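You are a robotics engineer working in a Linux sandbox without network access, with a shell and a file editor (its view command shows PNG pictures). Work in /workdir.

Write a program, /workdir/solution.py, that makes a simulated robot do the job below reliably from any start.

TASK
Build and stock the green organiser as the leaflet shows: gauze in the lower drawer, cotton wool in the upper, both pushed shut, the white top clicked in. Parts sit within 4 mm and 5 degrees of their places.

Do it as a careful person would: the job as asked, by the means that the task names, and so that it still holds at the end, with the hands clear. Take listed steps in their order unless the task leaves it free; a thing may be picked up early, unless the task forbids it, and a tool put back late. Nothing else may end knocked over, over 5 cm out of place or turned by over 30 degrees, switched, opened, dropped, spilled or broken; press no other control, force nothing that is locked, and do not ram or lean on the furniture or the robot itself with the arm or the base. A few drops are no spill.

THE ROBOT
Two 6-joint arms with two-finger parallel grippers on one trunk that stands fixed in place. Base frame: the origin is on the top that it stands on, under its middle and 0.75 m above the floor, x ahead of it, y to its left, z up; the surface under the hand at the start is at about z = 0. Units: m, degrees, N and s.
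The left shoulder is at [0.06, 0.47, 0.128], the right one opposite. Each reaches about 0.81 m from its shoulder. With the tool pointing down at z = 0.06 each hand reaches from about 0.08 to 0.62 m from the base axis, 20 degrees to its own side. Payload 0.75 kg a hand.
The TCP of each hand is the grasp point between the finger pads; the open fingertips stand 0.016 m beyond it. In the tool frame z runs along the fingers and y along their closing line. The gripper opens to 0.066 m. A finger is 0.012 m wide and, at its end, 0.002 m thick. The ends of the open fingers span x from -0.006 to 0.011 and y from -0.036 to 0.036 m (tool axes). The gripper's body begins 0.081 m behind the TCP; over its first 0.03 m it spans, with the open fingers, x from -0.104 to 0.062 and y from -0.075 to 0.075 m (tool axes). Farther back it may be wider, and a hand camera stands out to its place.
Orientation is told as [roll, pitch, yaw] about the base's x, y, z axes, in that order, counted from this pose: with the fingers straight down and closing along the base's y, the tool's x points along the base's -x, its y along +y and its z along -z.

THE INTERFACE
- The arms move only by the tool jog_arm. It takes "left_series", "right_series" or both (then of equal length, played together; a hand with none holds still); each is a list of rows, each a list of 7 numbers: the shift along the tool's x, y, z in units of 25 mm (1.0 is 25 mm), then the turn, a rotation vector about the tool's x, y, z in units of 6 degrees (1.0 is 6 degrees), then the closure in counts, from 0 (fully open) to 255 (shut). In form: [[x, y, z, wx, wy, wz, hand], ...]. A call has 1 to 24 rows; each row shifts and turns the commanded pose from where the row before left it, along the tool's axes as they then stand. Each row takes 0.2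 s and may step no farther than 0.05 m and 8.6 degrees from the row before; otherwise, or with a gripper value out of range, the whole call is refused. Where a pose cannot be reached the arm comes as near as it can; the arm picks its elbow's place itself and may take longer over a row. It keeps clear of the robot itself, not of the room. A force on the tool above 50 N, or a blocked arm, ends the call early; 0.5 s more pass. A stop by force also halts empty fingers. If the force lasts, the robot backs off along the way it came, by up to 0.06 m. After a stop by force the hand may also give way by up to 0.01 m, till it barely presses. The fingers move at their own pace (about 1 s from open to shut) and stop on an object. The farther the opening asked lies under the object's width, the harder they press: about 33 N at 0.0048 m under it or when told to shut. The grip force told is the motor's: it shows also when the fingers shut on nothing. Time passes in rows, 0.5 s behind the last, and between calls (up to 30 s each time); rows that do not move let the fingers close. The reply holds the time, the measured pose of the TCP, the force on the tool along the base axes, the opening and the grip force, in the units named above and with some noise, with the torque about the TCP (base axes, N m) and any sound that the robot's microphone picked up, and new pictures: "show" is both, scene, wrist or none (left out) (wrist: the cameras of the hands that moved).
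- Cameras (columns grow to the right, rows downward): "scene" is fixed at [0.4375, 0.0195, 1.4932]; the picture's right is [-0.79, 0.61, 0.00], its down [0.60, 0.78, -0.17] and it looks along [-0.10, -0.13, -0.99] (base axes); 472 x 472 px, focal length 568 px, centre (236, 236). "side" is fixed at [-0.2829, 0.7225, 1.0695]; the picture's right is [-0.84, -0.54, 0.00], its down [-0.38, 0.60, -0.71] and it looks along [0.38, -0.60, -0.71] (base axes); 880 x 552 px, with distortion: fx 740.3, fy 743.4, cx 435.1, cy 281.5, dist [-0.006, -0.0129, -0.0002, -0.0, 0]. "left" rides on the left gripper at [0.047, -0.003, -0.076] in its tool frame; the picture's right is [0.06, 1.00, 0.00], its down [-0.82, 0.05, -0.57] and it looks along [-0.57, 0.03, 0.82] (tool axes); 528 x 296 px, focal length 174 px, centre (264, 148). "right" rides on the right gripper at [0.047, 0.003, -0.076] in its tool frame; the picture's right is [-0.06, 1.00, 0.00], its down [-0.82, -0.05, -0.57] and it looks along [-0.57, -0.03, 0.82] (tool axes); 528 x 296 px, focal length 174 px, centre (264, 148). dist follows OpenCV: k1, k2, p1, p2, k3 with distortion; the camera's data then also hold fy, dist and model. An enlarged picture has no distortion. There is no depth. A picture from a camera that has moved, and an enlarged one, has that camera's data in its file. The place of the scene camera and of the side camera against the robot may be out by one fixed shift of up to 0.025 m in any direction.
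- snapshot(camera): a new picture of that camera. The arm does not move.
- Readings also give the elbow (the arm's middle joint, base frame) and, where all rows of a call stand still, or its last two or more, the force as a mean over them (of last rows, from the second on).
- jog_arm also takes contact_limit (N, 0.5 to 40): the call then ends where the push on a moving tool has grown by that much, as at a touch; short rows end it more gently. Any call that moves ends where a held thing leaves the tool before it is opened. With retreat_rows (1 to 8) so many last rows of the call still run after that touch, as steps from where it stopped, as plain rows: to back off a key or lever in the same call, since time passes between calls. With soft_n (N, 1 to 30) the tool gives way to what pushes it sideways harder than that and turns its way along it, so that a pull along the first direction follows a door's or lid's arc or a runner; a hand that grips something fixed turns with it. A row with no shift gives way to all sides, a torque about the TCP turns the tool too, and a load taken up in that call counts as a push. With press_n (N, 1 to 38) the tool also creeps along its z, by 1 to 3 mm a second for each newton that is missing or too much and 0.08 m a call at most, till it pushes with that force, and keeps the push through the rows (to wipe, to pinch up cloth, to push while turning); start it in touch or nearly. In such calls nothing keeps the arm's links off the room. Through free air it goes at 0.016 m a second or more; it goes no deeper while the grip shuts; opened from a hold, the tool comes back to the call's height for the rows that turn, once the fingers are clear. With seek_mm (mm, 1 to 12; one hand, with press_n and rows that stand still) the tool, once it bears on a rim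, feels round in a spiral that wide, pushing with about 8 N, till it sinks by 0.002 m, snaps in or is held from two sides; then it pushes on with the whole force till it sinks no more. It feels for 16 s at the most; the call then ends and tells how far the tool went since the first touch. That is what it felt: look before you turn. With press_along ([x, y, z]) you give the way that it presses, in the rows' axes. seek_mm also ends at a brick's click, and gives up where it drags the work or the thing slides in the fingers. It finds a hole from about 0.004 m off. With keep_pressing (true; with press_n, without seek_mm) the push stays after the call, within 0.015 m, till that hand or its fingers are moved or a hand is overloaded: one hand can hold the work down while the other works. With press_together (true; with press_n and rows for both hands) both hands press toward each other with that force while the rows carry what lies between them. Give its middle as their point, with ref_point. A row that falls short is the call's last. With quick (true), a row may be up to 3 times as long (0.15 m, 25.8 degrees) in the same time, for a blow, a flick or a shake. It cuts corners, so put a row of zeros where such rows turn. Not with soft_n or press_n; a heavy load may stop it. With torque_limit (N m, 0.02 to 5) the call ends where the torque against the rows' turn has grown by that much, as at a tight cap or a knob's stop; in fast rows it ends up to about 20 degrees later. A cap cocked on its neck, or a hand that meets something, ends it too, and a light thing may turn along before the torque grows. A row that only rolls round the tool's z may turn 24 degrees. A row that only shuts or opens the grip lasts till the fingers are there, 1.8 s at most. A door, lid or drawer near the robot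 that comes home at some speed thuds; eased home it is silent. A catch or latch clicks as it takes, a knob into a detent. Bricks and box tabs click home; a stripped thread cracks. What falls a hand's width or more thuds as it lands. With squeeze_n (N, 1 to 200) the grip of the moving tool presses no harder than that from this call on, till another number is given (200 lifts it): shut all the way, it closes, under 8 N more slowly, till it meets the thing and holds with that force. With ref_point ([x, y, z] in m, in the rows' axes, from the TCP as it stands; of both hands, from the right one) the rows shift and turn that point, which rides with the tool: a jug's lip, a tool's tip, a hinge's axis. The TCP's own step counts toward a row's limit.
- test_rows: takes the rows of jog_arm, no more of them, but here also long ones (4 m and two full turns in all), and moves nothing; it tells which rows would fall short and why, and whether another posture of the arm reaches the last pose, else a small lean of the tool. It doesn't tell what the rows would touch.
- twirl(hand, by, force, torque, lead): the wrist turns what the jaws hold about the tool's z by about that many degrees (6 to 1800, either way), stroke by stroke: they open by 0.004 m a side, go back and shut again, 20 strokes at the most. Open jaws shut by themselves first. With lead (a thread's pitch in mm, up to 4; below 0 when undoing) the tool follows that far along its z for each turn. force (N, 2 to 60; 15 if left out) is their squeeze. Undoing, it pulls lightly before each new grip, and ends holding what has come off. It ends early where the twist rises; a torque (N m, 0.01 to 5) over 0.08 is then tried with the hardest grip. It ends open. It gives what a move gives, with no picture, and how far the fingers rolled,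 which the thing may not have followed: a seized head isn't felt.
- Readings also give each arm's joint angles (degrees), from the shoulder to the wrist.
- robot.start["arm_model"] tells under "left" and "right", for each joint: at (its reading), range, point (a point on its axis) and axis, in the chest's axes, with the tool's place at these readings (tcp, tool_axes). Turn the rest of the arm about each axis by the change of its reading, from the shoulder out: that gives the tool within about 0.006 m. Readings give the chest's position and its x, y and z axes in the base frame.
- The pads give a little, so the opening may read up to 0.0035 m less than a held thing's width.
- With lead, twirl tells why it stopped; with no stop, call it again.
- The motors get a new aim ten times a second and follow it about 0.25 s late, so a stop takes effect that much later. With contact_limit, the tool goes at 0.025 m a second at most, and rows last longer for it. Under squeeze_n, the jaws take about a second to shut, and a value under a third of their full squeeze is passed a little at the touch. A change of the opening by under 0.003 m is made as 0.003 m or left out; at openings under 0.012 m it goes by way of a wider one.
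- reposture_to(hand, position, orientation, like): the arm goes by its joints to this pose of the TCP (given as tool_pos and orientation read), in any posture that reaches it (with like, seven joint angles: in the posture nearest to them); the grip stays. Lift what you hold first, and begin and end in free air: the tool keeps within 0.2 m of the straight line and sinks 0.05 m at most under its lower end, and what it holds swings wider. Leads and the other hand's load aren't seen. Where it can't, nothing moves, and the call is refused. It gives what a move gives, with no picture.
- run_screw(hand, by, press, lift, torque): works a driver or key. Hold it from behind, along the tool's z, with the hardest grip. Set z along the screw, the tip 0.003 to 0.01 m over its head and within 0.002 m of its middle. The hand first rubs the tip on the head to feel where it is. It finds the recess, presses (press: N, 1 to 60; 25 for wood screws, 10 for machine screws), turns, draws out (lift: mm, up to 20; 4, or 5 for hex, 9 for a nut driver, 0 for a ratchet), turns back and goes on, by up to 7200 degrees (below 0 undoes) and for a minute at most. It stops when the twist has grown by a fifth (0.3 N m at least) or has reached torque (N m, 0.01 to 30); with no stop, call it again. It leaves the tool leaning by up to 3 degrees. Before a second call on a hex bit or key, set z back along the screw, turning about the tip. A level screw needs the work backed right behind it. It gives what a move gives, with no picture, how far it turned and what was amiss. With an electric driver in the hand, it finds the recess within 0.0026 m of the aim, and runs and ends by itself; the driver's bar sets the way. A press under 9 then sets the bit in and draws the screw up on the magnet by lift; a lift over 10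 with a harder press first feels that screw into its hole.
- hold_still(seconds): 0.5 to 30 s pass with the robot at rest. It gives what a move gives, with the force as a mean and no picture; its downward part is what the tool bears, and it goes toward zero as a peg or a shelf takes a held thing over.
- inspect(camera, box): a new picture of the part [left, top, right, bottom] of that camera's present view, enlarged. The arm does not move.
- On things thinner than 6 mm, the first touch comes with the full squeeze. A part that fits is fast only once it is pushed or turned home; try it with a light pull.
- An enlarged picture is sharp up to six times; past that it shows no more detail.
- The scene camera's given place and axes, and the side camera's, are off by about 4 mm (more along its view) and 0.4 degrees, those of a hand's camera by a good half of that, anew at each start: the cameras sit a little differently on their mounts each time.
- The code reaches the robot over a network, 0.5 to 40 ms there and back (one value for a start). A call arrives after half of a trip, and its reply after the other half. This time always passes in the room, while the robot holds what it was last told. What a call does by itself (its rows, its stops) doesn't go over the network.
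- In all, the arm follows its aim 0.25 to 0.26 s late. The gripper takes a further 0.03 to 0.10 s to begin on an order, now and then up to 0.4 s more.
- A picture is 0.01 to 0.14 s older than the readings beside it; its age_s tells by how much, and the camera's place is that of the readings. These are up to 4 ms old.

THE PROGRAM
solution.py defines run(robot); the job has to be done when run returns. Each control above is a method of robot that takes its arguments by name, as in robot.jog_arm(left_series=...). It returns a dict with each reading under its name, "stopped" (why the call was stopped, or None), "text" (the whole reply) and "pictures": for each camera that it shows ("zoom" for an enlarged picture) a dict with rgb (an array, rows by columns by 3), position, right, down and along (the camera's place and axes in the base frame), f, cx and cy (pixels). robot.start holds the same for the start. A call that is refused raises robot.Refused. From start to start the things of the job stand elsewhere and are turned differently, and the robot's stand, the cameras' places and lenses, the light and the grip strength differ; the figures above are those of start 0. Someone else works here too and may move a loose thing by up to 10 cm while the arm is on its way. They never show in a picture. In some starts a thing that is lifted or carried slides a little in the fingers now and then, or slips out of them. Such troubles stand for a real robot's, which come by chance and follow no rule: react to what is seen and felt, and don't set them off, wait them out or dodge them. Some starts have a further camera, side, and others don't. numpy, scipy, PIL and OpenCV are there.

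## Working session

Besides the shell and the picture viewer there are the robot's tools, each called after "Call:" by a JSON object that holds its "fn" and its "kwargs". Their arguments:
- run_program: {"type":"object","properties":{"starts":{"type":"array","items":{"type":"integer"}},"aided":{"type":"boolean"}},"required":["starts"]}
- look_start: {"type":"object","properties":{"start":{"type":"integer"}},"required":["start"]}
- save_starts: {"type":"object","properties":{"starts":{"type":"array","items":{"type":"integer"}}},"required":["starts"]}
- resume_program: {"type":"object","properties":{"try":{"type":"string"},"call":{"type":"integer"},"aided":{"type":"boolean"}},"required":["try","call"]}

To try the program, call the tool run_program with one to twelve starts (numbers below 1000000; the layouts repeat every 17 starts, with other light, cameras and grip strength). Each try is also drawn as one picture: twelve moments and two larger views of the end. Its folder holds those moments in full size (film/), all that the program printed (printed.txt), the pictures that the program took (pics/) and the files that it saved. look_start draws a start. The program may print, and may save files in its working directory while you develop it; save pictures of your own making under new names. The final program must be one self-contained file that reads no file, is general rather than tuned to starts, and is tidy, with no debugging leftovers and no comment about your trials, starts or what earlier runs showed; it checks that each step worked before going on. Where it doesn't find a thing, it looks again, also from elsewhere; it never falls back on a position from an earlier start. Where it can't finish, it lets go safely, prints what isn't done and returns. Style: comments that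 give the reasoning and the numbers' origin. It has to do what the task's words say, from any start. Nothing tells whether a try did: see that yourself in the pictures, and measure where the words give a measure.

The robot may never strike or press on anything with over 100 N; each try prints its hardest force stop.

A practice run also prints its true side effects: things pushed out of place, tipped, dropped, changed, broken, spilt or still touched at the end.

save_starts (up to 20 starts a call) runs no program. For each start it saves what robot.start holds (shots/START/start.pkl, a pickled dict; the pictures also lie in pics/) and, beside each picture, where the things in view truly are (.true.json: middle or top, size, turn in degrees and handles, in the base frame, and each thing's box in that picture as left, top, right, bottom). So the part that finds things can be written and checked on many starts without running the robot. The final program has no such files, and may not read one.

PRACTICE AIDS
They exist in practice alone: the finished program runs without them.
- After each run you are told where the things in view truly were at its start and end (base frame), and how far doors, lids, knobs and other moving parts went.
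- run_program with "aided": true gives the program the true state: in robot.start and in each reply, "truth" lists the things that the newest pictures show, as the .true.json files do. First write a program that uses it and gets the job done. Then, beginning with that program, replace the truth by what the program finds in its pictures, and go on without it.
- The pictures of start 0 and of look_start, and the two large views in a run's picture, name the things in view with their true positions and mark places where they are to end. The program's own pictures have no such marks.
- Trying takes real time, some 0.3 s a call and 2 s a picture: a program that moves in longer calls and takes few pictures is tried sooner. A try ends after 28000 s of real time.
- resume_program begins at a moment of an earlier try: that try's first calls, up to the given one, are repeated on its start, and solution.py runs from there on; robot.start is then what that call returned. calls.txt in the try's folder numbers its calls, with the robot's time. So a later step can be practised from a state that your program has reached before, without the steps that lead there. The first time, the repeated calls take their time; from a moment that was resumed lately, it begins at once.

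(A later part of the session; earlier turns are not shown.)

```bash
cd /workdir && grep . runs/042_start255/printed.txt | cut -c1-200 | awk 'NR<=70'; grep -c . runs/042_start255/printed.txt
```

```text
[   4s c1] fit 001 leaflet*: match 0.43 sup 16 ev 5 d [ 5.52  0.77  0.12  0.01 -0.   -0.62] sd [3.25 2.23 0.97 0.2  0.2  1.06] 0.8s
[   7s c1] fit 002 leaflet*: match 0.39 sup 12 ev 3 d [ 1.84 -1.73  0.11 -0.01 -0.    0.24] sd [3.1  3.42 0.97 0.2  0.2  1.14] 0.3s
[   9s c1] fit 003 leaflet*: match 0.42 sup 11 ev 3 d [-2.14 -1.23 -0.12 -0.02  0.    1.22] sd [3.13 6.64 0.97 0.2  0.2  1.26] 0.5s
[  11s c1] fit 004 leaflet*: match 0.33 sup 9 ev 0 d [-9.23  4.42 -0.14  0.    0.    0.1 ] sd [3.75 3.89 0.97 0.2  0.2  1.28] 0.5s
[  25s c4] clear_view [array([0.49, 0.23, 0.34]), array([ 0.38, -0.23,  0.37])] 11.6s
[ 153s c6] fit 005 shell*: match 0.42 sup 671 ev 185 d [-1.6  -3.91  0.16 -0.58  0.29 -0.41] sd [0.23 0.74 0.99 0.08 0.07 0.05] 0.8s
[ 154s c6] fit 006 shell*: match 0.77 sup 1223 ev 741 d [-1.25 -2.43  0.13 -0.17  0.13 -0.38] sd [0.22 0.72 0.99 0.06 0.05 0.04] 0.7s
[ 156s c6] fit 007 shell*: match 0.77 sup 1223 ev 743 d [-1.22 -2.34  0.01 -0.17  0.13 -0.39] sd [0.22 0.72 0.99 0.06 0.05 0.04] 2.0s
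[ 158s c6] fit 008 shell*: match 0.77 sup 1222 ev 742 d [-1.2  -2.26 -0.11 -0.17  0.13 -0.38] sd [0.22 0.72 0.99 0.06 0.05 0.04] 2.2s
[ 162s c6] fit 009 shell*: match 0.77 sup 1222 ev 738 d [-1.18 -2.18 -0.21 -0.17  0.13 -0.38] sd [0.22 0.72 0.99 0.06 0.05 0.04] 3.3s
[ 165s c6] fit 010 shell*: match 0.52 sup 835 ev 343 d [-0.96 -1.5  -0.29  0.02  0.16 -0.41] sd [0.23 0.71 0.99 0.07 0.06 0.04] 2.8s
[ 166s c6] fit 011 shell*: match 0.36 sup 562 ev 66 d [ 1.18  4.2  -0.11  1.66 -0.45 -0.41] sd [0.23 0.68 0.99 0.07 0.07 0.05] 1.8s
[ 168s c6] fit 012 shell*: match 0.27 sup 448 ev -64 d [ 2.56  4.8  -0.06  0.82 -0.73 -0.62] sd [0.22 0.71 0.99 0.08 0.06 0.05] 1.9s
[ 170s c6] fit 013 shell*: match 0.24 sup 374 ev -91 d [11.09  4.69  0.04 -0.61 -0.08 -0.46] sd [0.26 0.75 0.99 0.07 0.07 0.06] 1.8s
[ 179s c8] fit 014 shell*: match 0.78 sup 880 ev 542 d [18.5  -2.47 -4.39 -0.81 -1.67  0.69] sd [0.11 0.14 0.26 0.14 0.09 0.06] 1.2s
[ 179s c8] adjust [0.0] 0.1s
[ 183s c10] fit 015 shell*: match 0.78 sup 878 ev 538 d [-0.33  0.31  0.36  0.02 -0.08 -0.16] sd [0.11 0.18 0.21 0.1  0.08 0.06] 1.6s
[ 184s c10] adjust [0.1, 0.1] 0.1s
[ 191s c12] fit 016 shell*: match 0.75 sup 732 ev 441 d [ 0.44  1.04  1.24 -0.2  -0.02  0.16] sd [0.2  0.14 0.2  0.12 0.06 0.05] 3.5s
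[ 192s c12] adjust [0.2, 0.5, 0.5] 0.6s
[ 198s c14] fit 017 shell*: match 0.78 sup 811 ev 501 d [ 0.2  -0.65  0.93 -0.08 -0.14  0.1 ] sd [0.21 0.14 0.23 0.08 0.06 0.05] 3.3s
[ 199s c14] adjust [0.3, 0.4, 0.7, 0.4] 0.7s
[ 205s c16] fit 018 shell*: match 0.81 sup 966 ev 607 d [ 0.54 -0.01  0.53  0.09 -0.03  0.  ] sd [0.14 0.13 0.2  0.07 0.07 0.05] 3.2s
[ 205s c16] adjust [0.4, 0.5, 0.7, 0.5, 0.3] 0.7s
[ 224s c21] fit 019 shell*: match 0.80 sup 1062 ev 666 d [ 1.7  -0.08  0.    0.09 -0.13 -0.21] sd [0.09 0.15 0.16 0.08 0.06 0.05] 2.4s
[ 225s c21] adjust [0.4, 0.9, 0.9, 0.7, 0.3, 0.5] 0.7s
[ 231s c23] fit 020 shell*: match 0.74 sup 918 ev 545 d [0.41 0.14 0.05 0.03 0.04 0.01] sd [0.11 0.12 0.16 0.11 0.06 0.04] 2.6s
[ 233s c23] adjust [0.4, 0.8, 0.9, 0.7, 0.4, 0.5, 0.5] 1.1s
[ 252s c27] fit 021 shell*: match 0.73 sup 642 ev 378 d [ 4.33 -4.38  3.07 -0.16 -0.28 -1.13] sd [0.11 0.16 0.22 0.12 0.1  0.08] 2.7s
[ 253s c27] adjust [0.4, 0.8, 0.9, 0.7, 0.4, 0.5, 0.5, 0.1] 0.4s
[ 271s c32] fit 022 shell*: match 0.70 sup 764 ev 435 d [-6.48  5.23  3.73  0.97  0.05  0.08] sd [0.1  0.17 0.21 0.1  0.1  0.07] 4.2s
[ 273s c32] adjust [0.4, 0.8, 0.8, 0.8, 0.4, 0.5, 0.4, 0.3, 0.4] 2.2s
[ 286s c35] fit 023 shell*: match 0.80 sup 920 ev 573 d [-1.16 -0.1   1.62  0.17 -0.35 -0.02] sd [0.07 0.08 0.1  0.07 0.06 0.04] 3.6s
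[ 287s c35] adjust [0.5, 0.8, 0.8, 0.8, 0.5, 0.6, 0.4, 0.8, 0.7, 1.2] 1.6s
[ 292s c37] fit 024 shell*: match 0.75 sup 955 ev 575 d [-0.7   0.42 -0.17  0.15 -0.12  0.06] sd [0.09 0.1  0.12 0.1  0.06 0.04] 1.7s
[ 293s c37] adjust [0.5, 0.8, 0.8, 0.8, 0.6, 0.6, 0.3, 1.0, 1.1, 0.9, 0.7] 1.0s
[ 303s c40] fit 025 shell*: match 0.78 sup 1011 ev 621 d [-0.79  0.61  1.4   0.35  0.01 -0.02] sd [0.06 0.06 0.09 0.08 0.06 0.03] 4.1s
[ 305s c40] adjust [0.6, 0.7, 0.7, 0.9, 0.7, 0.8, 0.3, 0.9, 1.8, 1.0, 0.9, 1.6] 2.1s
[ 317s c43] fit 026 shell*: match 0.73 sup 804 ev 473 d [-0.1  -0.91 -0.2   0.05 -0.15 -0.06] sd [0.1  0.09 0.14 0.1  0.06 0.04] 4.8s
[ 319s c43] adjust [0.6, 0.7, 0.7, 0.9, 0.7, 0.8, 0.3, 0.8, 2.0, 1.1, 0.8, 1.4, 1.2] 2.5s
[ 353s c48] fit 027 shell*: match 0.71 sup 858 ev 493 d [ 1.07  0.1  -0.79 -0.02 -0.25 -0.13] sd [0.1  0.15 0.17 0.08 0.08 0.06] 4.9s
[ 355s c48] adjust [0.7, 0.6, 0.6, 0.9, 0.9, 0.9, 0.3, 0.8, 1.6, 1.5, 1.2, 1.5, 1.2, 1.1] 2.3s
[ 357s c48] adjust [0.7, 0.6, 0.6, 0.9, 0.9, 0.9, 0.3, 0.8, 1.6, 1.5, 1.2, 1.5, 1.2, 1.1] 2.2s
[ 359s c48] adjust [0.7, 0.6, 0.6, 0.9, 0.9, 0.9, 0.3, 0.8, 1.6, 1.5, 1.2, 1.5, 1.2, 1.1] 2.0s
[ 369s c50] clear_view [array([0.11, 0.27, 0.34]), array([ 0.25, -0.22,  0.36])] 9.1s
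[ 372s c51] fit 028 shell*: match 0.76 sup 1223 ev 740 d [-8.5  -3.27  9.91 -0.02  0.01  0.12] sd [0.1  0.24 0.29 0.06 0.05 0.04] 2.5s
[ 375s c52] fit 029 leaflet*: match 0.47 sup 15 ev 5 d [ 0.22 -9.58 -0.05 -0.01  0.    1.19] sd [3.47 2.29 0.98 0.2  0.2  1.1 ] 0.8s
[ 381s c52] fit 030 leaflet*: match 0.53 sup 14 ev 5 d [ 6.01 -7.51  0.05 -0.05  0.    2.4 ] sd [3.25 2.81 0.97 0.2  0.2  1.16] 0.9s
[ 387s c52] fit 031 leaflet*: match 0.24 sup 7 ev -3 d [-9.46 -9.46 -0.14 -0.01  0.    0.44] sd [3.6  3.65 0.98 0.2  0.2  1.27] 0.5s
[ 391s c52] fit 032 leaflet*: match 0.33 sup 11 ev 0 d [-12.49   1.7   -0.05  -0.01  -0.     0.3 ] sd [3.23 3.45 0.96 0.2  0.2  1.22] 0.8s
[ 395s c52] get_bearings shell err [-1.82 -2.91 -1.78 -0.17  0.13 -0.5 ] 1.021/1.021 room [-23.96  40.47  -4.36] [array([-0.3,  0.2,  0.1,  1.1,  0.8,  0.8]), array([-0.1, -0.4,  0.6,  0.8, -0.6, -1. 
[ 442s c56] clear_view [array([0.11, 0.27, 0.34]), array([-0.07, -0.25,  0.22])] 38.8s
[ 548s c60] fit 033 dividers' board*: match 0.58 sup 402 ev 193 d [ 3.34  1.65 -6.09  0.35 -0.29  1.47] sd [0.15 0.09 0.25 0.1  0.15 0.06] 1.4s
[ 548s c60] examine dividers' board True at [ 32.4  -37.6    4.01] err  42.6s
[ 560s c62] fit 034 drawer*: match 0.82 sup 313 ev 197 d [-0.57 -3.14  4.71  0.2   0.42 -0.11] sd [0.2  0.16 0.3  0.23 0.16 0.12] 1.2s
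[ 561s c62] fit 035 drawer*: match 0.85 sup 333 ev 214 d [ 0.56  3.11  4.77 -0.25 -0.42 -0.11] sd [0.19 0.15 0.28 0.22 0.16 0.11] 0.8s
[ 561s c62] fit 036 drawer*: match 0.38 sup 126 ev 16 d [ 15.96  -1.13 -11.18   4.11  -9.32   9.55] sd [0.22 0.16 0.31 0.38 0.16 0.21] 0.4s
[ 562s c62] fit 037 drawer*: match 0.52 sup 203 ev 80 d [ 5.85 11.21 -4.83 14.45 -3.19 -0.17] sd [0.22 0.18 0.3  0.27 0.15 0.15] 0.5s
[ 562s c62] fit 038 drawer*: match 0.48 sup 182 ev 60 d [ -0.18 -15.06 -13.3   -6.96   0.21  -3.08] sd [0.21 0.24 0.36 0.22 0.17 0.12] 0.4s
[ 563s c62] fit 039 drawer*: match 0.25 sup 92 ev -19 d [11.52 -6.19  1.63 -2.21 -2.52 -8.26] sd [0.16 0.3  0.21 0.12 0.16 0.11] 0.6s
[ 564s c62] fit 040 drawer*: match 0.49 sup 145 ev 57 d [-2.47 -3.32  2.75  0.17 -1.8  -0.33] sd [0.43 0.21 0.22 0.18 0.14 0.28] 0.9s
[ 564s c62] fit 041 drawer*: match 0.49 sup 173 ev 66 d [ 1.53 -3.08  2.03  0.4   2.53 -0.35] sd [0.29 0.19 0.3  0.23 0.17 0.17] 0.8s
[ 566s c62] fit 042 drawer*: match 0.57 sup 219 ev 103 d [ 4.41 -3.25 -0.03  0.15  2.31 -0.  ] sd [0.12 0.17 0.29 0.25 0.21 0.08] 1.1s
[ 566s c62] fit 043 drawer*: match 0.48 sup 164 ev 58 d [  8.96  -3.2  -10.06   0.17  -3.99   0.05] sd [0.23 0.18 0.32 0.27 0.42 0.1 ] 0.6s
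[ 566s c62] fit 044 drawer: match 0.85 sup 332 ev 215 d [-0.01 -0.01  0.02 -0.01  0.   -0.  ] sd [0.18 0.14 0.26 0.2  0.15 0.1 ] 0.1s
[ 566s c62] fit 045 drawer: match 0.82 sup 313 ev 198 d [ 0.   -0.02 -0.03 -0.03 -0.   -0.01] sd [0.18 0.15 0.27 0.2  0.15 0.11] 0.1s
[ 566s c62] examine drawer True at [16.81  7.82  2.23] err [-3.  0. -2.] 12.9s
[ 583s c66] fit 046 drawer*: match 0.84 sup 319 ev 204 d [-2.07 -0.49  5.18  0.13 -0.46  0.27] sd [0.15 0.15 0.25 0.16 0.2  0.09] 0.6s
[ 584s c66] fit 047 drawer*: match 0.86 sup 344 ev 224 d [ 2.11  0.47  5.24 -0.13  0.43  0.24] sd [0.15 0.13 0.24 0.16 0.2  0.08] 0.9s
[ 584s c66] fit 048 drawer*: match 0.39 sup 117 ev 24 d [-9.02  3.32 -3.28  6.6   4.04 -2.65] sd [0.2  0.17 0.34 0.39 0.22 0.14] 0.8s
134
```

```bash
cd /workdir && cat src/z_main.py
```

```text
# --------------------------------------------------------------------------------------
# The whole job
# --------------------------------------------------------------------------------------

def list_jobs(bench):
    """Finds all parts and returns the leaflet's steps, in its order."""
    shell = bench.shell
    kit = (("dividers' board", RACK), ("drawer", DRAWER), ("drawer", DRAWER), ("gauze", GAUZE), ("cotton wool", COTTON),
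           ("top", TOP), ("bottle", BOTTLE))
    rack, *drawers, gauze, cotton, top, bottle = bench.lost = [Thing(name, shape, pose(), shell.scale) for name, shape in kit]
    roll_call(bench)
    if bench.lost:
        raise Setback("not found: " + ", ".join(thing.name for thing in bench.lost))
    # The drawers are alike. The one that stands nearer to the slots goes first, so that it is out of the way.
    lower, upper = sorted(drawers, key=lambda drawer: norm(drawer.centre - (shell.pose @ shell.at(BAY_X, -160))[:3, 3]))
    lower.name, upper.name = "lower drawer", "upper drawer"
    return [*(DividerJob(bench, thing, divider) for thing, divider in zip(unpack(bench, rack), DIVIDERS)),
            DrawerJob(bench, lower), StockJob(bench, gauze), DrawerJob(bench, upper, RAIL), StockJob(bench, cotton, RAIL),
            BottleJob(bench, bottle), TopJob(bench, top)]


def run(robot):
    bench, jobs = Bench(robot), []
    try:
        get_bearings(bench)
        jobs = list_jobs(bench)
        while jobs:
            jobs[0].do()
            jobs.pop(0)
        print("The organiser is built and stocked.")
    except (Setback, robot.Refused) as setback:
        print(f"Stopped, {setback}. Not done: {', '.join(job.thing.name for job in jobs) or 'all steps'}.")
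    with suppress(Setback, robot.Refused):
        for arm in bench.arms:
            if arm.hand.load:
                let_go(arm)
        clear_view(bench)
```

```bash
cd /workdir && grep . runs/042_start255/printed.txt | cut -c1-260 | awk 'NR>70' | grep -v '] fit '; cat src/m_jobs.py
```

```text
[ 591s c66] examine drawer True at [25.21 24.6   2.23] err [-3.  1. -1.] 20.0s
[ 605s c69] examine gauze True at [46.6  12.2   1.24] err [-0. -0. -7.] 12.4s
[ 615s c71] examine cotton wool True at [45.6  28.4   1.41] err [-5. -0.  0.] 6.8s
[ 645s c73] examine top True at [ 43.   -49.4    1.07] err [-2.  3. -3.] 15.3s
[ 685s c77] examine bottle True at [20.2  -7.8   5.86] err [-2.  1. -0.] 37.1s
[ 685s c77] roll_call [] 289.4s
[ 687s c78] unpack [array([0.22, 0.29, 0.02]), array([0.32, 0.24, 0.01])] 2.0s
[ 693s c80] roll_call [] 6.7s
tall long divider: no arm can get there
[ 837s c82] roll_call [] 22.4s
tall long divider: no arm can get there
[1026s c84] roll_call [] 21.6s
tall long divider: no arm can get there
[1184s c86] roll_call [] 21.0s
tall long divider: no arm can get there
Stopped, the tall long divider could not be put in its place. Not done: tall long divider, low long divider, left short divider, right short divider, tall short divider, lower drawer, gauze, upper drawer, cotton wool, bottle, top.
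[1403s c92] clear_view [array([0.43, 0.37, 0.27]), array([ 0.29, -0.31,  0.32])] 49.4s
[1404s c92] VERDICT tld(237,-104,6;-4) lld(232,-116,6;-4) lsd(182,-140,6;-4) lsd(132,-140,6;-4) tsd(295,-248,6;-4) gd(-126,-167,7;14) gd(-126,-167,-38;14) gau(-120,125,5;17) fol(-275,136,-40;-23) spi(-116,-208,-2) ot(483,8,-94;-14 T6)
[1404s c92] end


# --------------------------------------------------------------------------------------
# Taking a thing and putting it in its place
# --------------------------------------------------------------------------------------

LIFT = shift(z=26 * MM)          # clears the boards and the rack's pegs
SHUT_TIPS = box((-6 * MM, 6 * MM), (-2.4 * MM, 2.4 * MM), (TIP,))
AWKWARD = 10                     # a plan that costs more strains the arm or the grip
FINGER_POINTS = box((-0.02, 0.02), (-0.02, 0.02), (0,))


def rate(arm, costs, tools, stages, enough=40):
    """Adds to each option's cost the strain and the tightness of its row of tool poses; infinite if it won't do.
    A stage is a slice of the rows, with the hand and the obstacles that it has to clear there.
    The options are tried in the order of their promise, till enough good ones are found."""
    rated = np.full(len(costs), np.inf)
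    if not len(costs):
        return rated
    q = arm.chain.joints(np.array(tools))
    promise = costs + arm.strain(q).max(1)
    promise[np.abs(np.diff(q, axis=1)).max((1, 2)) > 60 * DEG] = np.inf
    order = np.argsort(promise)[:np.isfinite(promise).sum()]
    for first in range(0, len(order), 30):
        if np.isfinite(rated).sum() < enough:
            batch = order[first:first + 30]
            rated[batch] = promise[batch]
            for part, hand, obstacles in stages:
                if len(batch):
                    room = arm.clearance(q[batch, part].reshape(-1, 6), hand, obstacles).reshape(len(batch), -1).min(1)
                    rated[batch] += np.where(room < 0.8 * MM, np.inf, 2 * (1 - room / FREE) ** 2)
                    batch = batch[np.isfinite(rated[batch])]
    return rated


def cheapest(options, limit=np.inf):
    """The rest of the option whose first item, its cost, is least."""
    cost, *rest = min(options, key=lambda option: option[0], default=[np.inf])
    if cost >= limit:
        raise Setback("no arm can get there")
    return rest


def let_go(arm):
    """Takes a held thing back to where it was picked up. With no way there, it is lowered onto what is under it."""
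    thing, (lifted, gripped) = arm.hand.load, arm.hand.source @ inverse(arm.hand.grip)
    try:
        q = arm.chain.joints(lifted)
        arm.travel(*cheapest([(arm.strain(q), q)]))
        arm.steer(lifted, FINGER_POINTS, np.eye(3) / MM)
    except Setback:
        gripped = shift(z=gripped[2, 3] - arm.tool[2, 3]) @ arm.tool
    down = arm.line(arm.tool, gripped, 2 * MM)
    free = (arm.strain(down) < np.inf) & (arm.clearance(down, arm.hand, arm.bench.fixtures[1:] + arm.bench.things) > 0)
    if free[0]:
        arm.glide(arm.chain.tool(down[free.cumprod().sum() - 1]), speed=0.02, in_air=False, may_stop=False)
    arm.back_out(arm.hand.opening + 14 * MM)
    thing.haunts = [thing.pose]
    arm.bench.lose(thing)


class Job:
    """Subclasses give the grasps and the ways. A way is a row of the thing's poses in the shell:
    in free air, hovering just before it enters, at the entrance, and on to where it is let go."""

    opening, release = 28 * MM, 16 * MM   # of the fingers, to take the thing and to let it go
    squeeze = 200                         # N; 200 is no limit
    wall = 4.5 * MM                       # if it is held by a wall, the most that this may read in the grip
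    stirred = True                        # whether it is stirred if it snags
    shortfall = 3.5                       # mm by which it may lag on its way in without having snagged
    lean = 1                              # degrees by which it may stand askew before it is taken
    turns = HALF_TURNS                    # that leave the thing as it is
    slants = (30, 58)                     # of the watching camera, in degrees from straight down
    allowed = (0.6, 0.6, 1.5)             # mm along the shell's axes by which the thing may miss before it enters
    play = ((3, 2), (9, 6))               # mm and degrees by which it settles when let go: as a rule, and at worst
    tolerance = (3.5, 3.5, 3.5)           # mm by which it may seem off when it is home; the cameras err by up to 3

    def __init__(self, bench, thing):
        self.bench, self.shell, self.thing = bench, bench.shell, thing
        self.arm = self.grasp = self.way = self.watch = None
        self.shell_corners = self.grip = None   # as they were when the way was chosen
        self.cramped = False              # whether the thing lies under the shelf or nearly so
        self.failed = []                  # grasps that have been tried in vain
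        self.errands = 0                  # moves that have been made to prepare this job

    # ---- planning

    def pinches(self, edge, depth, yaw=0, cost=0.0, tilts=range(-60, 61, 10), leans=(0,)):
        """Costs and tool poses (thing's frame) with the fingertips `depth` beyond a point of its upper edge.
        A tilt keeps the pads flat on the thing; a lean does not."""
        return [(cost + (tilt / 50) ** 2 + (lean / 7) ** 2, self.thing.at(*edge) @ turn(EZ, yaw * DEG) @ turn(EX, lean * DEG)
                 @ turn(EY, tilt * DEG) @ DOWN @ flip @ shift(z=depth - TIP))
                for tilt in tilts for lean in leans for flip in HALF_TURNS]

    def settled(self, grasp):
        """A wall turns till it lies flat between the pads."""
        closing = grasp[:3, 1]
        return pose(grasp[:3, 3], rot(np.cross(closing, closing.round())) @ grasp[:3, :3]) if self.wall else grasp

    def leading_points(self):
        """The corners of what enters first (thing's frame)."""
        low, high = self.thing.solids.low, self.thing.solids.high
        return box((low[0], high[0]), (low[1], high[1]), (0, min(high[2], 25 * MM)))

    def taking(self, arm, grasp):
        tool = self.thing.pose @ grasp
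        depth = self.shell.corners[:, 2].max() - self.thing.corners[:, 2].min() if self.bench.in_shell(self.thing) else 0
        # Under the shelf the elbow has no room to rise, so there the thing is lifted slantwise, the way the hand came.
        lift = shift(*tool[:2, 2] * BACK[2, 3] * self.cramped, max(LIFT[2, 3], depth + 10 * MM))
        return [arm.chain.eased(tool @ BACK), tool, arm.chain.eased(lift @ tool)]

    def putting(self, arm, grasp, way):
        above = shift(z=max(0, self.shell.solids.high[2] + 18 * MM - way[0][2, 3])) @ way[0]
        tools = self.shell.pose @ np.array([above, *way]) @ grasp
        return [*map(arm.chain.eased, tools[:2]), *tools[2:], arm.chain.eased(tools[-1] @ BACK)]

    def misgiving(self, grasp):
        """What speaks against a grasp as the thing lies. The pads should close along a level line, or they would
        tip it; near the shelf, the hand should come from the open side; and what has failed may fail again."""
        tool = inverse(self.bench.workplace) @ self.thing.pose @ grasp
        failures = sum(grasp[:3, 2] @ other[:3, 2] > 0.9 for other in self.failed)
        return 10 * tool[2, 1] ** 2 + 4 * (0.8 + tool[1, 2]) * self.cramped + 4 * failures

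    def open_ways(self, obstacles):
        near = [body for body in self.bench.around_shell if body in obstacles]
        return [(cost, np.array(way) @ symmetry) for cost, way in self.ways()
                if not any(meet(body, self.thing.placed(self.shell.pose @ T)) for body in near for T in way)
                for symmetry in self.turns]

    def options(self, arm, grasps, ways, obstacles):
        pairs = [(cost + more, grasp, way) for cost, grasp in grasps if cost < np.inf for more, way in ways]
        costs = rate(arm, [pair[0] for pair in pairs], [self.putting(arm, self.settled(grasp), way) for _, grasp, way in pairs],
                     [(slice(None), Hand(self.release), obstacles)], 80)
        return [(cost, arm, *pair[1:]) for cost, pair in zip(costs, pairs)]

    def plan(self, limit=np.inf, ignored=()):
        """Chooses the arm, the grasp and the way. Returns the bodies that they will fill."""
        bench, thing = self.bench, self.thing
        table, *obstacles = [body for body in bench.bodies(but=thing) if body not in ignored]
        ways = self.open_ways(obstacles)
        self.cramped = apply(inverse(bench.workplace), thing.centre)[1] < 60 * MM and thing.shape in HANDLING
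        costs, grasps = zip(*[(cost + self.misgiving(grasp), grasp) for cost, grasp in self.grasps()])
        # Nothing else may be where the fingers will shut, so that space is reckoned like a load.
        mouth = Body(Solids([box((-6 * MM, 6 * MM), (-self.opening / 2, self.opening / 2), (-TIP, TIP))]), pose())
        stages = [(slice(2), Hand(self.opening), [table, thing, *bench.boards]),
                  (slice(3), Hand(self.opening, mouth, pose()), [body for body in obstacles if body not in bench.boards])]
        options = []
        for arm in bench.arms:
            rated = rate(arm, costs, [self.taking(arm, grasp) for grasp in grasps], stages, 150)
            options += self.options(arm, zip(rated, grasps), ways, [table, *obstacles])
        self.arm, self.grasp, self.way = cheapest(options, limit)
        tools = self.taking(self.arm, self.grasp) + self.putting(self.arm, self.settled(self.grasp), self.way)
        postures = self.arm.chain.joints(np.array(tools))
        return self.arm.bodies(postures, Hand(self.opening)) + [thing.placed(self.shell.pose @ T) for T in self.way]

    def try_plan(self, limit=np.inf, ignored=()):
        with suppress(Setback):
            return self.plan(limit, ignored)
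        return []

    def prepare(self):
        """Plans, or returns an errand that has to come first: to move what is in the way,
        to bring the thing into better reach, or to shift the shell."""
        bench, thing = self.bench, self.thing
        if self.try_plan(AWKWARD):
            return None
        others = [other for other in bench.loose if other is not thing and other.shape in HANDLING]
        needed = self.try_plan(AWKWARD, others)
        errands = [SetAside(HANDLING[other.shape](bench, other), needed)
                   for other in others if any(meet(other, body) for body in needed)]
        if not needed and self.open_ways(bench.fixtures + bench.boards):
            errands = [SetAside(self, []) if thing.shape in HANDLING else ShiftRack(self)]
        shifts = [ShiftShell(self, [] if needed else others)]
        shifts += [ShiftShell(errand, []) for errand in errands if isinstance(errand, SetAside)]
        for errand in errands + shifts if self.errands < 3 else shifts[:1] + errands:
            if errand.try_plan():
                self.errands += 1
                return errand
        self.plan()
        return None

    # ---- taking

    def sight(self, reach):
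        thing = self.thing
        view = self.bench.look(self.arm, thing.corners, 15 * MM)
        leaning = swivelled(thing.pose, thing.centre, thing.pose[:3, 0], range(-2 * self.lean, 2 * self.lean + 1, 2))
        fit = locate(view, thing, doubt((4, 4, 2), (self.lean, 1, 2), about=thing.solids.middle), reach, leaning)
        if fit.match < 0.35 or thing.shape in LIKENESS and fit.has_slid(thing.shape):
            self.bench.lose(thing)
            raise Setback(f"the {thing.name} is not where it was")
        thing.pose = fit.pose

    def take(self):
        arm, thing = self.arm, self.thing
        thing.haunts = [thing.pose]
        self.failed.append(self.grasp)
        above = [arm.chain.eased(thing.pose @ self.grasp @ shift(z=-back)) for back in (0.11, 0.085, 0.06, 0.035, 0)]
        above = arm.chain.joints(np.array(above))
        arm.other.give_way(arm.bodies(above, Hand(), 25 * MM))
        free = arm.is_free(above, arm.obstacles(), Hand()) & (arm.strain(above) < np.inf)
        if free[:3].any():
            arm.travel(above[free.argmax()])
            arm.set_opening(FULL_OPENING)
        else:
            arm.set_opening(self.opening)
            arm.travel(above[3])
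        self.sight(30)
        arm.set_opening(self.opening)
        arm.glide(self.taking(arm, self.grasp)[0], speed=0.1)
        self.sight(0)
        before, goal, lifted = self.taking(arm, self.grasp)
        arm.steer(before, FINGER_POINTS, goal[:3, :3] / (3 * MM, 1.5 * MM, 5 * MM))
        with arm.venture():
            arm.glide(goal)
            arm.steer(goal, FINGER_POINTS, goal[:3, :3] / (2 * MM, 1 * MM, 1.5 * MM))
            arm.set_opening(0, squeeze_n=self.squeeze)
            if not (EMPTY < arm.hand.opening < self.wall if self.wall else arm.hand.opening > 14 * MM):
                arm.set_opening(self.opening)
                raise Setback(f"the fingers did not shut on the {thing.name} alone")
        # The pads centre and square the thing; what the hand missed by in their plane stays.
        miss = numbers(inverse(goal) @ arm.tool) * (1, 0, 1, 0, 1, 0)
        arm.hand.load, arm.hand.grip = thing, inverse(self.settled(self.grasp) @ small(miss))
        lifted = lifted @ inverse(goal) @ arm.tool
        arm.hand.source = [lifted, arm.tool] @ arm.hand.grip
        arm.glide(lifted, speed=0.04)
        self.failed.pop()

    # ---- putting

    def tool_for(self, place):
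        if not self.bench.holds(self.thing):   # between two moves, no stop tells of that
            raise Setback("it has slipped from the fingers")
        return self.shell.pose @ place @ inverse(self.arm.hand.grip)

    def misses(self, place, points=None):
        """By how much points of the thing (else the leading ones) miss a place, along the shell's axes."""
        points = self.leading_points() if points is None else points
        return apply(inverse(self.shell.pose) @ self.thing.pose, points) - apply(place, points)

    @property
    def gauge(self):
        return self.shell.pose[:3, :3] / self.allowed / MM

    def measure(self, shell_only=False):
        self.watch.measure(shell_only)
        if np.abs(self.shell.corners - self.shell_corners).max() > 18 * MM:
            raise Setback("the shell has moved")
        if self.bench.holds(self.thing) and gap(self.grip, self.arm.hand.grip)[1] > 15 * DEG:
            raise Setback("it has swivelled in the fingers")

    def bring_over(self):
        """Chooses the way anew for the grip as it is, and takes the thing to above it. Returns the way's postures."""
        arm, obstacles = self.arm, self.bench.bodies(but=self.thing)
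        actual, planned = inverse(arm.hand.grip), self.settled(self.grasp)
        # The plan has some room to spare, so it still holds for a grip that is close to the planned one.
        close = all(np.less(gap(actual, planned), (5 * MM, 5 * DEG)))
        grasps = [(0, actual), (AWKWARD, planned)][:1 + close]
        try:
            _, grasp, self.way = cheapest(self.options(arm, grasps, self.open_ways(obstacles), obstacles))
        except Setback:
            self.failed.append(self.grasp)
            let_go(arm)
            raise
        postures = arm.chain.joints(np.array(self.putting(arm, grasp, self.way)))
        arm.other.give_way(arm.bodies(postures, arm.hand, 15 * MM))
        arm.travel(postures[0])
        return postures

    def carry(self):
        arm, postures = self.arm, self.bring_over()
        self.shell_corners, self.grip, self.thing.haunts = self.shell.corners, arm.hand.grip, [self.shell.pose @ self.home]
        self.watch = Watch(self, self.shell.pose @ self.way[2], [postures[3], *postures], self.leading_points(), self.gauge)
        if sweep(*postures[:2]) > 10 * MM:
            self.measure(shell_only=True)
            arm.glide(arm.chain.eased(self.tool_for(self.way[0])), speed=0.1)
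        self.measure()
        arm.steer(arm.chain.eased(self.tool_for(self.way[0])), apply(arm.hand.grip, self.leading_points()), np.eye(3) / (6 * MM))

    def steer_to(self, place, slack=1):
        self.arm.steer(self.tool_for(place), apply(self.arm.hand.grip, self.leading_points()), self.gauge / slack)

    def hover(self, place):
        """Brings the thing to a place in free air, as the cameras see it."""
        for slack in (3, 1, 1):
            if np.abs(self.misses(place)).max() > 3 * MM:
                self.steer_to(place, slack)
                self.measure()
        self.steer_to(place)

    def advance(self, places):
        """Goes through the poses and tells whether the thing has got that far."""
        onward = unit(places[-1][:3, 3] - self.way[1][:3, 3]).round()
        stirs = [shift(2 * MM * math.cos(k * math.pi / 2), 2 * MM * math.sin(k * math.pi / 2)) @ places[-1] for k in range(7)]
        for path in (places, [*stirs, places[-1]])[:1 + self.stirred]:
            self.arm.glide(*map(self.tool_for, path), speed=0.02, in_air=False)
            self.measure()
            misses = self.misses(places[-1])
            misses -= np.outer((misses @ onward).clip(0), onward)   # farther in does no harm
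            if (np.abs(misses) < np.maximum(self.tolerance, self.shortfall) * MM).all():
                return True
        return False

    def enter(self, *steps):
        for _ in range(4):
            self.hover(self.way[1])
            before = self.arm.tool
            with self.arm.venture():
                if all(self.advance(places) for places in steps):
                    return
            self.arm.glide(before, speed=0.03, in_air=False)
            self.measure()
        raise Setback(f"the {self.thing.name} does not go in")

    def leave(self, place):
        self.arm.glide(self.tool_for(place), speed=0.04, in_air=False)
        self.arm.back_out(self.release)

    def reach_for(self, point, stroke, lean):
        """Brings shut fingertips before a point (mm) of the thing, to push it by a stroke (shell's frame).
        The fingers had best point along `lean`. Returns the tool's pose at the touch."""
        bench, thing, axes = self.bench, self.thing, self.shell.pose[:3, :3]
        along, options = unit(axes @ stroke), []

        def tools(hand):
            touch = pose((thing.pose @ thing.at(*point))[:3, 3]) @ hand
            return [LIFT @ pose(-15 * MM * along) @ touch, pose(-8 * MM * along) @ touch, touch, pose(axes @ stroke) @ touch]

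        costs, hands = [], []
        for tilt, bearing, spin in itertools.product(range(4, 61, 8), range(0, 360, 20), range(0, 360, 45)):
            hand = turn(EZ, bearing * DEG) @ turn(EX, tilt * DEG) @ DOWN @ turn(EZ, spin * DEG)
            tips, aslant = apply(hand, SHUT_TIPS), math.acos(hand[:3, 2] @ unit(axes @ lean))
            if aslant < 45 * DEG and hand[:3, 2] @ along > 0.4:
                costs.append((aslant / (35 * DEG)) ** 2)
                hands.append(pose(-tips[tips @ along > (tips @ along).max() - 1 * MM].mean(0)) @ hand)
        stages = [(slice(4), Hand(0), bench.bodies(but=thing)), (slice(2), Hand(0), [thing])]
        for arm in bench.arms:
            options += zip(rate(arm, costs, [tools(hand) for hand in hands], stages), itertools.repeat(arm), hands)
        self.arm, hand = arm, _ = cheapest(options)
        postures = arm.chain.joints(np.array(tools(hand)))
        arm.other.give_way(arm.bodies(postures, Hand(0), 10 * MM))
        arm.set_opening(0, squeeze_n=200)
        if arm.hand.opening > EMPTY:
            arm.back_out(self.release)
            raise Setback("something was still between the fingers")
        arm.travel(postures[0])
        self.shell_corners = self.shell.corners
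        self.watch = Watch(self, self.shell.pose @ self.home, [postures[2], *postures], thing.solids.bounds, np.eye(3))
        self.measure()
        _, before, touch, _ = tools(hand)
        arm.glide(before)
        arm.steer(before, [TIP * EZ], np.eye(3) / (2 * MM))
        return touch

    # ---- the whole

    def offset(self):
        """How far the thing's corners lie from home at most, along each of the shell's axes (mm)."""
        return min((np.abs(self.misses(self.home @ T, self.thing.solids.bounds)).max(0) for T in self.turns), key=norm) / MM

    def is_home(self):
        return (self.offset() < self.tolerance).all()

    def needs_push(self):
        return False

    def do(self):
        bench, in_doubt, setbacks = self.bench, True, []
        for _ in range(20):
            try:
                if in_doubt or self.thing in bench.lost:
                    roll_call(bench)
                in_doubt = False
                if self.thing in bench.lost or self.shell in bench.lost:
                    break
                if bench.holds(self.thing):
                    self.put()
                elif self.is_home():
                    return
                elif self.needs_push():
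                    self.push()
                elif errand := self.prepare():
                    errand.do()
                else:
                    self.take()
            except Setback as setback:
                print(f"{self.thing.name}: {setback}")
                in_doubt = True
                setbacks.append(str(setback))
                if setbacks.count(str(setback)) > 3:
                    break
        raise Setback(f"the {self.thing.name} could not be {'found' if self.thing in bench.lost else 'put in its place'}")
```

```bash
cd /workdir && cat src/n_parts.py
```

```text
# --------------------------------------------------------------------------------------
# How each kind of part is handled
# --------------------------------------------------------------------------------------

class DividerJob(Job):
    lean = 3                              # it sits loosely between the pegs
    play = (((0.8, 2, 3), (2, 1, 1)), ((0, 6, 9), (6, 1, 4)))   # lengthwise the walls leave it no room

    def __init__(self, bench, thing, divider):
        super().__init__(bench, thing)
        self.divider = divider
        self.home = self.place(FLOOR)
        if 0 in divider.grooves:   # it is held by the ribs in its middle
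            self.opening, self.release, self.wall = 34 * MM, 22 * MM, 13 * MM
        # Beside its grooves, it would stand over 5 mm off.
        self.allowed, self.tolerance = ((0.6, 1.2, 1.2), (6, 3.5, 3.5)) if divider.grooves else ((1.2, 0.5, 1.2), (3.5, 6, 3.5))

    def grasps(self):
        # Held off its middle, it can swing down. The fingers are some 22 mm wide at the edge, and must not half cover a rib.
        # They lean only as a last resort: that can jam the divider between its pegs, so that their board is lifted.
        spots = {0: (-8, 0, 8), 1: (-34, -22, 0, 22, 34), 2: (-46, 0, 46)}[len(self.divider.grooves)]
        return [grasp for x in spots for depth, cost in ((20 * MM, 0), (14 * MM, 0.4)) for lean in range(-8, 9, 4)
                for grasp in self.pinches((x, 0, self.divider.height), depth, 0, cost + abs(x) / 16 + AWKWARD * bool(lean),
                                          range(-48, 49, 4), (lean,))]

    def place(self, z, toward_wall=0.0):
        x, y, yaw = self.divider.seat
        return self.shell.at(*((x, y) + np.array(self.divider.wall) * toward_wall), z) @ turn(EZ, yaw * DEG)

    def ways(self):
        edge, place = self.divider.edge, self.place
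        return [(0, [place(RIM + 18 if any(self.divider.wall) else edge + 30, -8), place(edge + 4, -2.5), place(edge + 2.5, 1),
                     place(edge - 7, 0.8), place(self.divider.mouth - 10), place(FLOOR)])]

    def put(self):
        self.carry()
        way = self.way
        self.enter(*([way[2:4], way[4:5]] if self.divider.grooves else [way[2:5]]))
        self.leave(way[5])
        self.measure()


class DrawerJob(Job):
    opening, release = 32 * MM, 22 * MM
    stirred = False                       # it would only push the shell away
    shortfall = 6                         # rubbing a wall of the slot, it takes the shell along by a few mm
    turns = (np.eye(4),)
    slants = (45, 72)
    allowed = (0.6, 1.5, 0.8)
    play = (((0.6, 3, 0.7), (1, 0.3, 0.5)), ((0, 25, 0), 0))   # in its slot it can only slide
    tolerance = (6, 3, 6)

    def __init__(self, bench, thing, sill=FLOOR):
        super().__init__(bench, thing)
        self.sill = sill
        self.home = self.place(2 * DRAWER_Y, 0)

    def grasps(self):
        """By the front half of a side wall, so that the back end can go well in before the fingers near the shell."""
        return [grasp for side in (-1, 1) for y in (-50, -35, -20, -5)
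                for grasp in self.pinches((side * (DRAWER_X - 0.95), y, DRAWER_Z), 24 * MM, 90, abs(y) / 100,
                                          leans=(-12, -6, 0, 6, 12))]

    def leading_points(self):
        return box((-DRAWER_X, DRAWER_X), (DRAWER_Y - 30, DRAWER_Y), (0, DRAWER_Z)) * MM * self.thing.scale

    def place(self, depth, rise, aside=0.0, yaw=0):
        """The drawer with its back end, or if it is yawed its leading corner, `depth` inside the shell."""
        corner, at = np.sign(yaw) * DRAWER_X, self.shell.at
        return at(BAY_X + corner + aside, depth - 76, self.sill + rise) @ turn(EZ, yaw * DEG) @ at(-corner, -DRAWER_Y)

    def entry(self, side):
        """The slot is only 2 mm wider and 3 to 4 mm higher than the drawer. So one corner goes first, clear of
        its wall, and on a downward slope, to slip in even if it meets the lintel. Then that corner is set against
        its wall, which leaves all the play to the other one."""
        steps = (-3.5, 3.7, -4), (8, -0.3, -4), (8.5, 0.5, 1.5)
        askew = [self.place(depth, rise, aside * side, 8 * side) for depth, rise, aside in steps]
        return [self.place(-14, 26), *askew, self.place(12, 0.5, 1.5 * side)]

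    def ways(self):
        # The upper one stays up only with its middle well in.
        return [((100 - depth) / 200, self.entry(side) + [self.place(y, 0) for y in np.linspace(22, depth, 4)])
                for depth in ((50, 70, 90) if self.sill == FLOOR else (90, 100)) for side in (-1, 1)]

    def put(self):
        self.carry()
        self.thing.haunts = [self.shell.pose @ self.way[-1]]
        self.enter(self.way[2:5], self.way[5:6], self.way[6:7])
        self.leave(self.way[-1])
        self.measure()

    def needs_push(self):
        """Is its back end in the slot?"""
        return (np.abs(self.misses(self.home).mean(0)) < np.array([12, 2 * DRAWER_Y - 10, 12]) * MM * self.thing.scale).all()

    def push(self):
        def rest():
            return -self.misses(self.home)[:, 1].mean()

        touch = self.reach_for((0, -DRAWER_Y - 12, 21), EY * max(rest(), MM), EY - EZ)
        along = self.shell.pose[:3, 1]
        # The arm is soft and the shell light: 4 mm more press it shut and shift the shell by next to nothing.
        shut = pose(along * (rest() + 4 * MM)) @ touch
        self.arm.glide(shut, speed=0.03, in_air=False)
        self.thing.pose, self.watch.faint = self.shell.pose @ self.home, True   # flush and green on green
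        self.thing.haunts.append(self.thing.pose)
        self.arm.glide(pose(-20 * MM * along) @ shut, LIFT @ pose(-30 * MM * along) @ shut, in_air=False)
        self.measure()


class StockJob(Job):
    opening, wall = FULL_OPENING, None
    squeeze = 5                           # cartons and soft things are marked from about 7 N on
    slants = (15, 50)
    allowed = (1.0, 2.0, 2.5)
    tolerance = (24, 40, 16)              # anywhere on the drawer's floor

    def __init__(self, bench, thing, sill=FLOOR):
        super().__init__(bench, thing)
        self.release = 2 * thing.solids.high[0] + 5 * MM
        self.home = self.shell.at(BAY_X, SHUT_Y, sill + 1.8)

    def grasps(self):
        height = self.thing.shape.high[2] / MM
        return [grasp for y in range(-30, 31, 10) for part, cost in ((0.42, 0), (0.56, 2))
                for grasp in self.pinches((0, y, part * height), 0, 90, cost + abs(y) / 20, leans=(-12, -6, 0, 6, 12))]

    def ways(self):
        """Down through the open bay, as deep as the hand can follow."""
        return [((z - 60) / 8, [self.shell.at(BAY_X, SHUT_Y, height) for height in (RIM + 18, RIM + 4, RIM - 10, z)])
                for z in range(60, 84, 3)]

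    def measure(self, shell_only=False):
        # It is the fingers that must fit between the ledges. The thing has room to spare, and loses its shape in the grip.
        super().measure(self.bench.holds(self.thing))

    def put(self):
        self.carry()
        self.hover(self.way[1])
        self.leave(self.way[-1])
        self.arm.set_opening(FULL_OPENING)
        self.thing.pose = self.shell.pose @ self.home
        self.measure()


class BottleJob(Job):
    opening, release, wall = 54 * MM, 46 * MM, None
    turns = [turn(EZ, angle * DEG) for angle in range(0, 360, 30)]
    allowed = (0.8, 0.8, 2.0)
    play = (((3, 3, 0.7), 0.4), ((9, 9, 0), (3, 3, 0)))   # it stands on the floor

    def __init__(self, bench, thing):
        super().__init__(bench, thing)
        self.home = self.shell.at((TRAY_X + PLATE + TRAY_RIGHT) / 2, BACK_ROW, FLOOR)

    def grasps(self):
        """By the cap; a lying bottle also by its body, though only to stand it up."""
        if self.thing.pose[2, 2] > 0.7:
            return [grasp for yaw in range(0, 180, 30) for grasp in self.pinches((0, 0, 102), 9 * MM, yaw, 0, range(-75, 76, 15))]
        up = math.atan2(self.thing.pose[2, 1], self.thing.pose[2, 0]) / DEG
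        return [(cost / 4, grasp) for aside in (-20, -10, 0, 10, 20) for z in (12, 35, 60)
                for cost, grasp in self.pinches((0, 0, z), 7 * MM, up + aside, abs(z - 45) / 10,
                                                range(30, 151, 6), range(-24, 25, 12))]

    def leading_points(self):
        return np.outer((0, 0.7), EZ * self.thing.solids.high)

    def ways(self):
        return [(0, [self.shell.at(z=z) @ self.home for z in (RIM + 18, 72, 48, 11, 3.5)])]

    def put(self):
        self.carry()
        self.enter(self.way[2:4])
        self.hover(self.way[4])   # any further move would add to the error, so it is let go just above the floor
        self.arm.back_out(self.release)
        self.thing.pose = self.shell.pose @ shift(*self.misses(self.home).mean(0)[:2]) @ self.home
        self.measure()

    def is_home(self):
        """Nothing holds it in its place, so part of the 4 mm is left for the cameras' error."""
        foot, cap = self.misses(self.home, np.outer((0, 1), EZ * self.thing.solids.high)) / MM
        return norm(foot[:2] + cap[:2]) / 2 < 2.4 and norm(cap - foot) < 8 and abs(foot[2]) < 5


class TopJob(Job):
    opening = 20 * MM
    slants = (40, 65)
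    play = (((1, 1, 2), (1.5, 1.5, 0.7)), (6, 6))
    tolerance = (5, 5, 4)

    def __init__(self, bench, thing):
        super().__init__(bench, thing)
        self.home, self.presses = self.shell.at(BAY_X, 0, LEDGE), 0

    def grasps(self):
        """By the rib or by a wall. A tilted fingertip dips in with its corner, so it need not go as deep."""
        spots = [(x, 0, 0) for x in (-22, 0, 22)]
        spots += [(side * (TOP_X - 1.25), y, 90) for side in (-1, 1) for y in (-54, -46, -22, 22, 46, 54)]
        spots += [(x, side * (TOP_Y - 1.25), 0) for side in (-1, 1) for x in (-22, 0, 22)]
        dips = (10, range(-42, 43, 7)), (4, (-60, -56, -52, -47, 47, 52, 56, 60))
        return [grasp for x, y, yaw in spots for depth, tilts in dips
                for grasp in self.pinches((x, y, TOP_Z), depth * MM * self.thing.scale, yaw, math.hypot(x, y) / 50,
                                          tilts, range(-18, 19, 6))]

    def ways(self):
        return [(0, [self.shell.at(BAY_X, 0, z) for z in (RIM + 18, RIM + 3.5, RIM - 5)])]

    def put(self):
        self.presses, self.bench.sounds = 0, ""
        self.carry()
        self.enter(self.way[2:])
        self.leave(self.way[2])
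        self.measure()

    @property
    def clicked(self):
        return self.presses > 0 and "snap" in self.bench.sounds

    def is_home(self):
        """It sinks too little to be seen when it clicks. If no click is heard, two rounds of pressing have to do."""
        return self.clicked or self.presses > 1 and super().is_home()

    def needs_push(self):
        return (self.offset() < (5, 5, 8)).all() and self.presses < 3

    def push(self):
        touch = self.reach_for((0, 20 * (-1) ** self.presses, 3), -5 * MM * EZ, -EZ)
        arm = self.arm
        self.presses += 1
        with arm.venture():
            arm.glide(shift(z=-3 * MM) @ touch, speed=0.02, in_air=False)
            for newtons in (14, 24, 34, 42):   # a push fit takes up to 28 N, and the joints' friction some more
                if not self.clicked:
                    arm.press(-newtons * EZ)
        if not self.clicked:
            print("top: no click was heard")
        arm.glide(shift(z=45 * MM) @ touch, in_air=False)
        self.measure()


class Errand(Job):
    """A move that only prepares a job."""

    turns, done = (np.eye(4),), False

    def prepare(self):
        self.plan()

    def is_home(self):
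        return self.done


class SetAside(Errand):
    """Puts a job's thing down on the table between the arms, out of the needed space."""

    def __init__(self, job, needed):
        super().__init__(job.bench, job.thing)
        self.grasps, self.opening, self.release, self.squeeze = job.grasps, job.opening, job.opening, job.squeeze
        self.wall, self.needed = job.wall, needed

    def ways(self):
        bench, thing = self.bench, self.thing
        keep_off = bench.bodies(but=thing)[1:] + self.needed
        spots = sorted(itertools.product(np.arange(0.06, 0.3, 0.02), np.arange(-0.3, 0.1, 0.02)),
                       key=lambda xy: math.dist(xy, (0.18, -0.05)))
        ways = [(2, self.way)] if bench.holds(thing) else []
        for cost, rest in enumerate(RESTS[thing.shape]):
            places = (level(x, y, bench.table, bench.random.uniform(-math.pi, math.pi)) @ scaled(rest, thing.scale)
                      for x, y in spots for _ in range(3))
            free = (T for T in places if not any(meet(thing.placed(T), body, 30 * MM) for body in keep_off))
            ways += [(4 * cost, inverse(self.shell.pose) @ [LIFT @ T, T]) for T in itertools.islice(free, 24)]
        return ways

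    def put(self):
        self.bring_over()
        self.arm.glide(self.arm.chain.eased(self.tool_for(self.way[0])), speed=0.1)
        self.leave(self.way[1])
        self.done = True


class Drag(Errand):
    """Drags a thing and its train, so that a job can be planned once the ignored things are gone.
    The first of the train is what slides on the table. Here a way is given in the thing's own frame."""

    def __init__(self, job, thing, train, ignored=()):
        super().__init__(job.bench, thing)
        self.job, self.train, self.ignored = job, train, ignored

    def taking(self, arm, grasp):
        tool = self.thing.pose @ grasp
        return [arm.chain.eased(tool @ BACK), tool, tool]

    def putting(self, arm, grasp, way):
        return self.taking(arm, way[-1] @ grasp)

    def outcome(self, way):
        """The poses in which the way leaves the bodies. The train follows only its first step."""
        motion = self.thing.pose @ way[0] @ inverse(self.thing.pose)
        return {body: motion @ body.pose for body in self.train} | {self.thing: self.thing.pose @ way[-1]}

    @staticmethod
    def arrange(poses):
        for body, T in poses.items():
            body.pose = T

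    def helps(self, way):
        """Does the train get there without nearing anything that is close to it, and can the job then be planned?"""
        before, after, sled = self.outcome([pose()]), self.outcome(way), self.train[0]
        path = np.array([between(before[sled], after[sled], part) for part in np.linspace(0, 1, 9)])
        rooms = (body.solids.gaps(sled.solids, inverse(body.pose) @ path, 5 * MM)
                 for body in self.bench.bodies()[1:] if body not in self.train)
        if any(room.min() < min(room[0], 5 * MM) - 1 * MM for room in rooms):
            return False
        self.arrange(after)
        planned = self.job.try_plan(AWKWARD - 2, self.ignored)   # it will not end just there
        self.arrange(before)
        return bool(planned)

    def put(self):
        arm, thing, after = self.arm, self.thing, self.outcome(self.way)
        arm.glide(*thing.pose @ self.way @ inverse(arm.hand.grip), speed=0.04, in_air=False)
        arm.back_out(self.release)
        self.arrange(after)
        self.done, thing.haunts = True, [thing.pose]
        self.bench.lose(thing)
        roll_call(self.bench)


class ShiftRack(Drag):
    """Pulls the dividers' board by a divider, if the shelf is in the elbow's way. The pegs take the board along
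    across the divider. Lengthwise it slides through them, and one pair is enough to keep it upright."""

    lean = DividerJob.lean

    def __init__(self, job):
        rack = job.bench.boards[0]
        super().__init__(job, job.thing, [rack, *(thing for thing in job.bench.loose if meet(rack, thing))])

    def grasps(self):
        divider = self.job.divider
        return [grasp for part in (-0.4, -0.32, 0.32, 0.4)
                for grasp in self.pinches((part * divider.length, 0, divider.height), 16 * MM, tilts=range(-68, 69, 4))]

    def open_ways(self, obstacles):
        slide = self.thing.solids.high[0] / 2
        ways = ([shift(y=y * MM), shift(x, y * MM)] for x in (-slide, slide, 0) for y in (-46, 46, -30, 30))
        return [(0, way) for way in itertools.islice(filter(self.helps, ways), self.thing in self.train)]


class ShiftShell(Drag):
    opening = 20 * MM

    def __init__(self, job, ignored):
        super().__init__(job, job.shell, [job.shell, *filter(job.bench.in_shell, job.bench.things)], ignored)

    def grasps(self):
        """By the front wall or else by a tall one, away from the grooves."""
        spots = [(-6, -INSIDE_Y - 1.3, FRONT, 0), (TRAY_X, -INSIDE_Y - 1.3, FRONT, 0),
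                 (TRAY_LEFT - 1.25, -2, RIM, 90), (8, INSIDE_Y + 1.3, RIM, 0)]
        return [grasp for x, y, z, yaw in spots
                for grasp in self.pinches((x, y, z), (7 if yaw else 18) * MM, yaw, (abs(x) + z) / 40)]

    @cached_property
    def goals(self):
        """A few places that help, as near as can be to where the shell stood at first."""
        here = self.shell.pose
        for radius in (0, 25, 40, 70, 100):
            goals = [pose(step * MM) @ self.bench.shell_origin for step in ring(radius, 0, 12 if radius else 1)]
            goals = [goal for goal in goals if gap(goal, here)[0] > 12 * MM and self.helps([inverse(here) @ goal])]
            if goals:
                return goals
        return []

    def open_ways(self, obstacles):
        return [(20 * np.mean([gap(goal, other)[0] for other in self.goals]), [inverse(self.shell.pose) @ goal])
                for goal in self.goals]


HANDLING = {DRAWER: DrawerJob, GAUZE: StockJob, COTTON: StockJob, BOTTLE: BottleJob, TOP: TopJob}
```

```bash
cd /workdir && ls runs/042_start255 | grep -v '^f[0-9]' ; cat an82.py; cat an37.py | head -40
```

```text
calls.txt
film
film.png
moves.pkl
pics
printed.txt
replies.txt
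s080.pkl
s082.pkl
s084.pkl
s086.pkl
solution.py
from an73 import *
b=load(sys.argv[1]);print([t.name for t in b.loose])
j=job(b,sys.argv[2]);t0=time.time()
e=j.prepare() or j
print(type(e).__name__,e.thing.name,S.COST,time.time()-t0, e.way[-1][:3,3]*1e3)
"""an37.py run,state : plan view of a saved state"""
import sys;sys.path.insert(0,'/workdir')
from fake import *
import cv2
def load(a):
    r,k=a.split(',');n=int(r.split('start')[1]);S.START=n%17;b=S.Bench(S.Counting(Fake(n%17)));S.load_state(b,f'/workdir/runs/{r}/s{k}.pkl');return b
def plan_view(b,extra=(),box=(-.05,.75,-.6,.55),px=800):
    im=np.full((int((box[1]-box[0])*px),int((box[3]-box[2])*px),3),255,'u1')
    P=lambda p:np.c_[(box[3]-p[:,1])*px,(box[1]-p[:,0])*px].round().astype(np.int32)
    for bodies,c in((b.fixtures[1:],(150,150,150)),(b.boards,(0,140,220)),(b.things,(0,130,0)),(extra,(0,0,255))):
        for o in bodies:
            for cs in o.solids.corner_sets: cv2.polylines(im,[cv2.convexHull(P(S.apply(o.pose,cs)))],True,c,1)
    return im
if __name__=='__main__':
    b=load(sys.argv[1]);cv2.imwrite('/workdir/v/a.png',plan_view(b))
```

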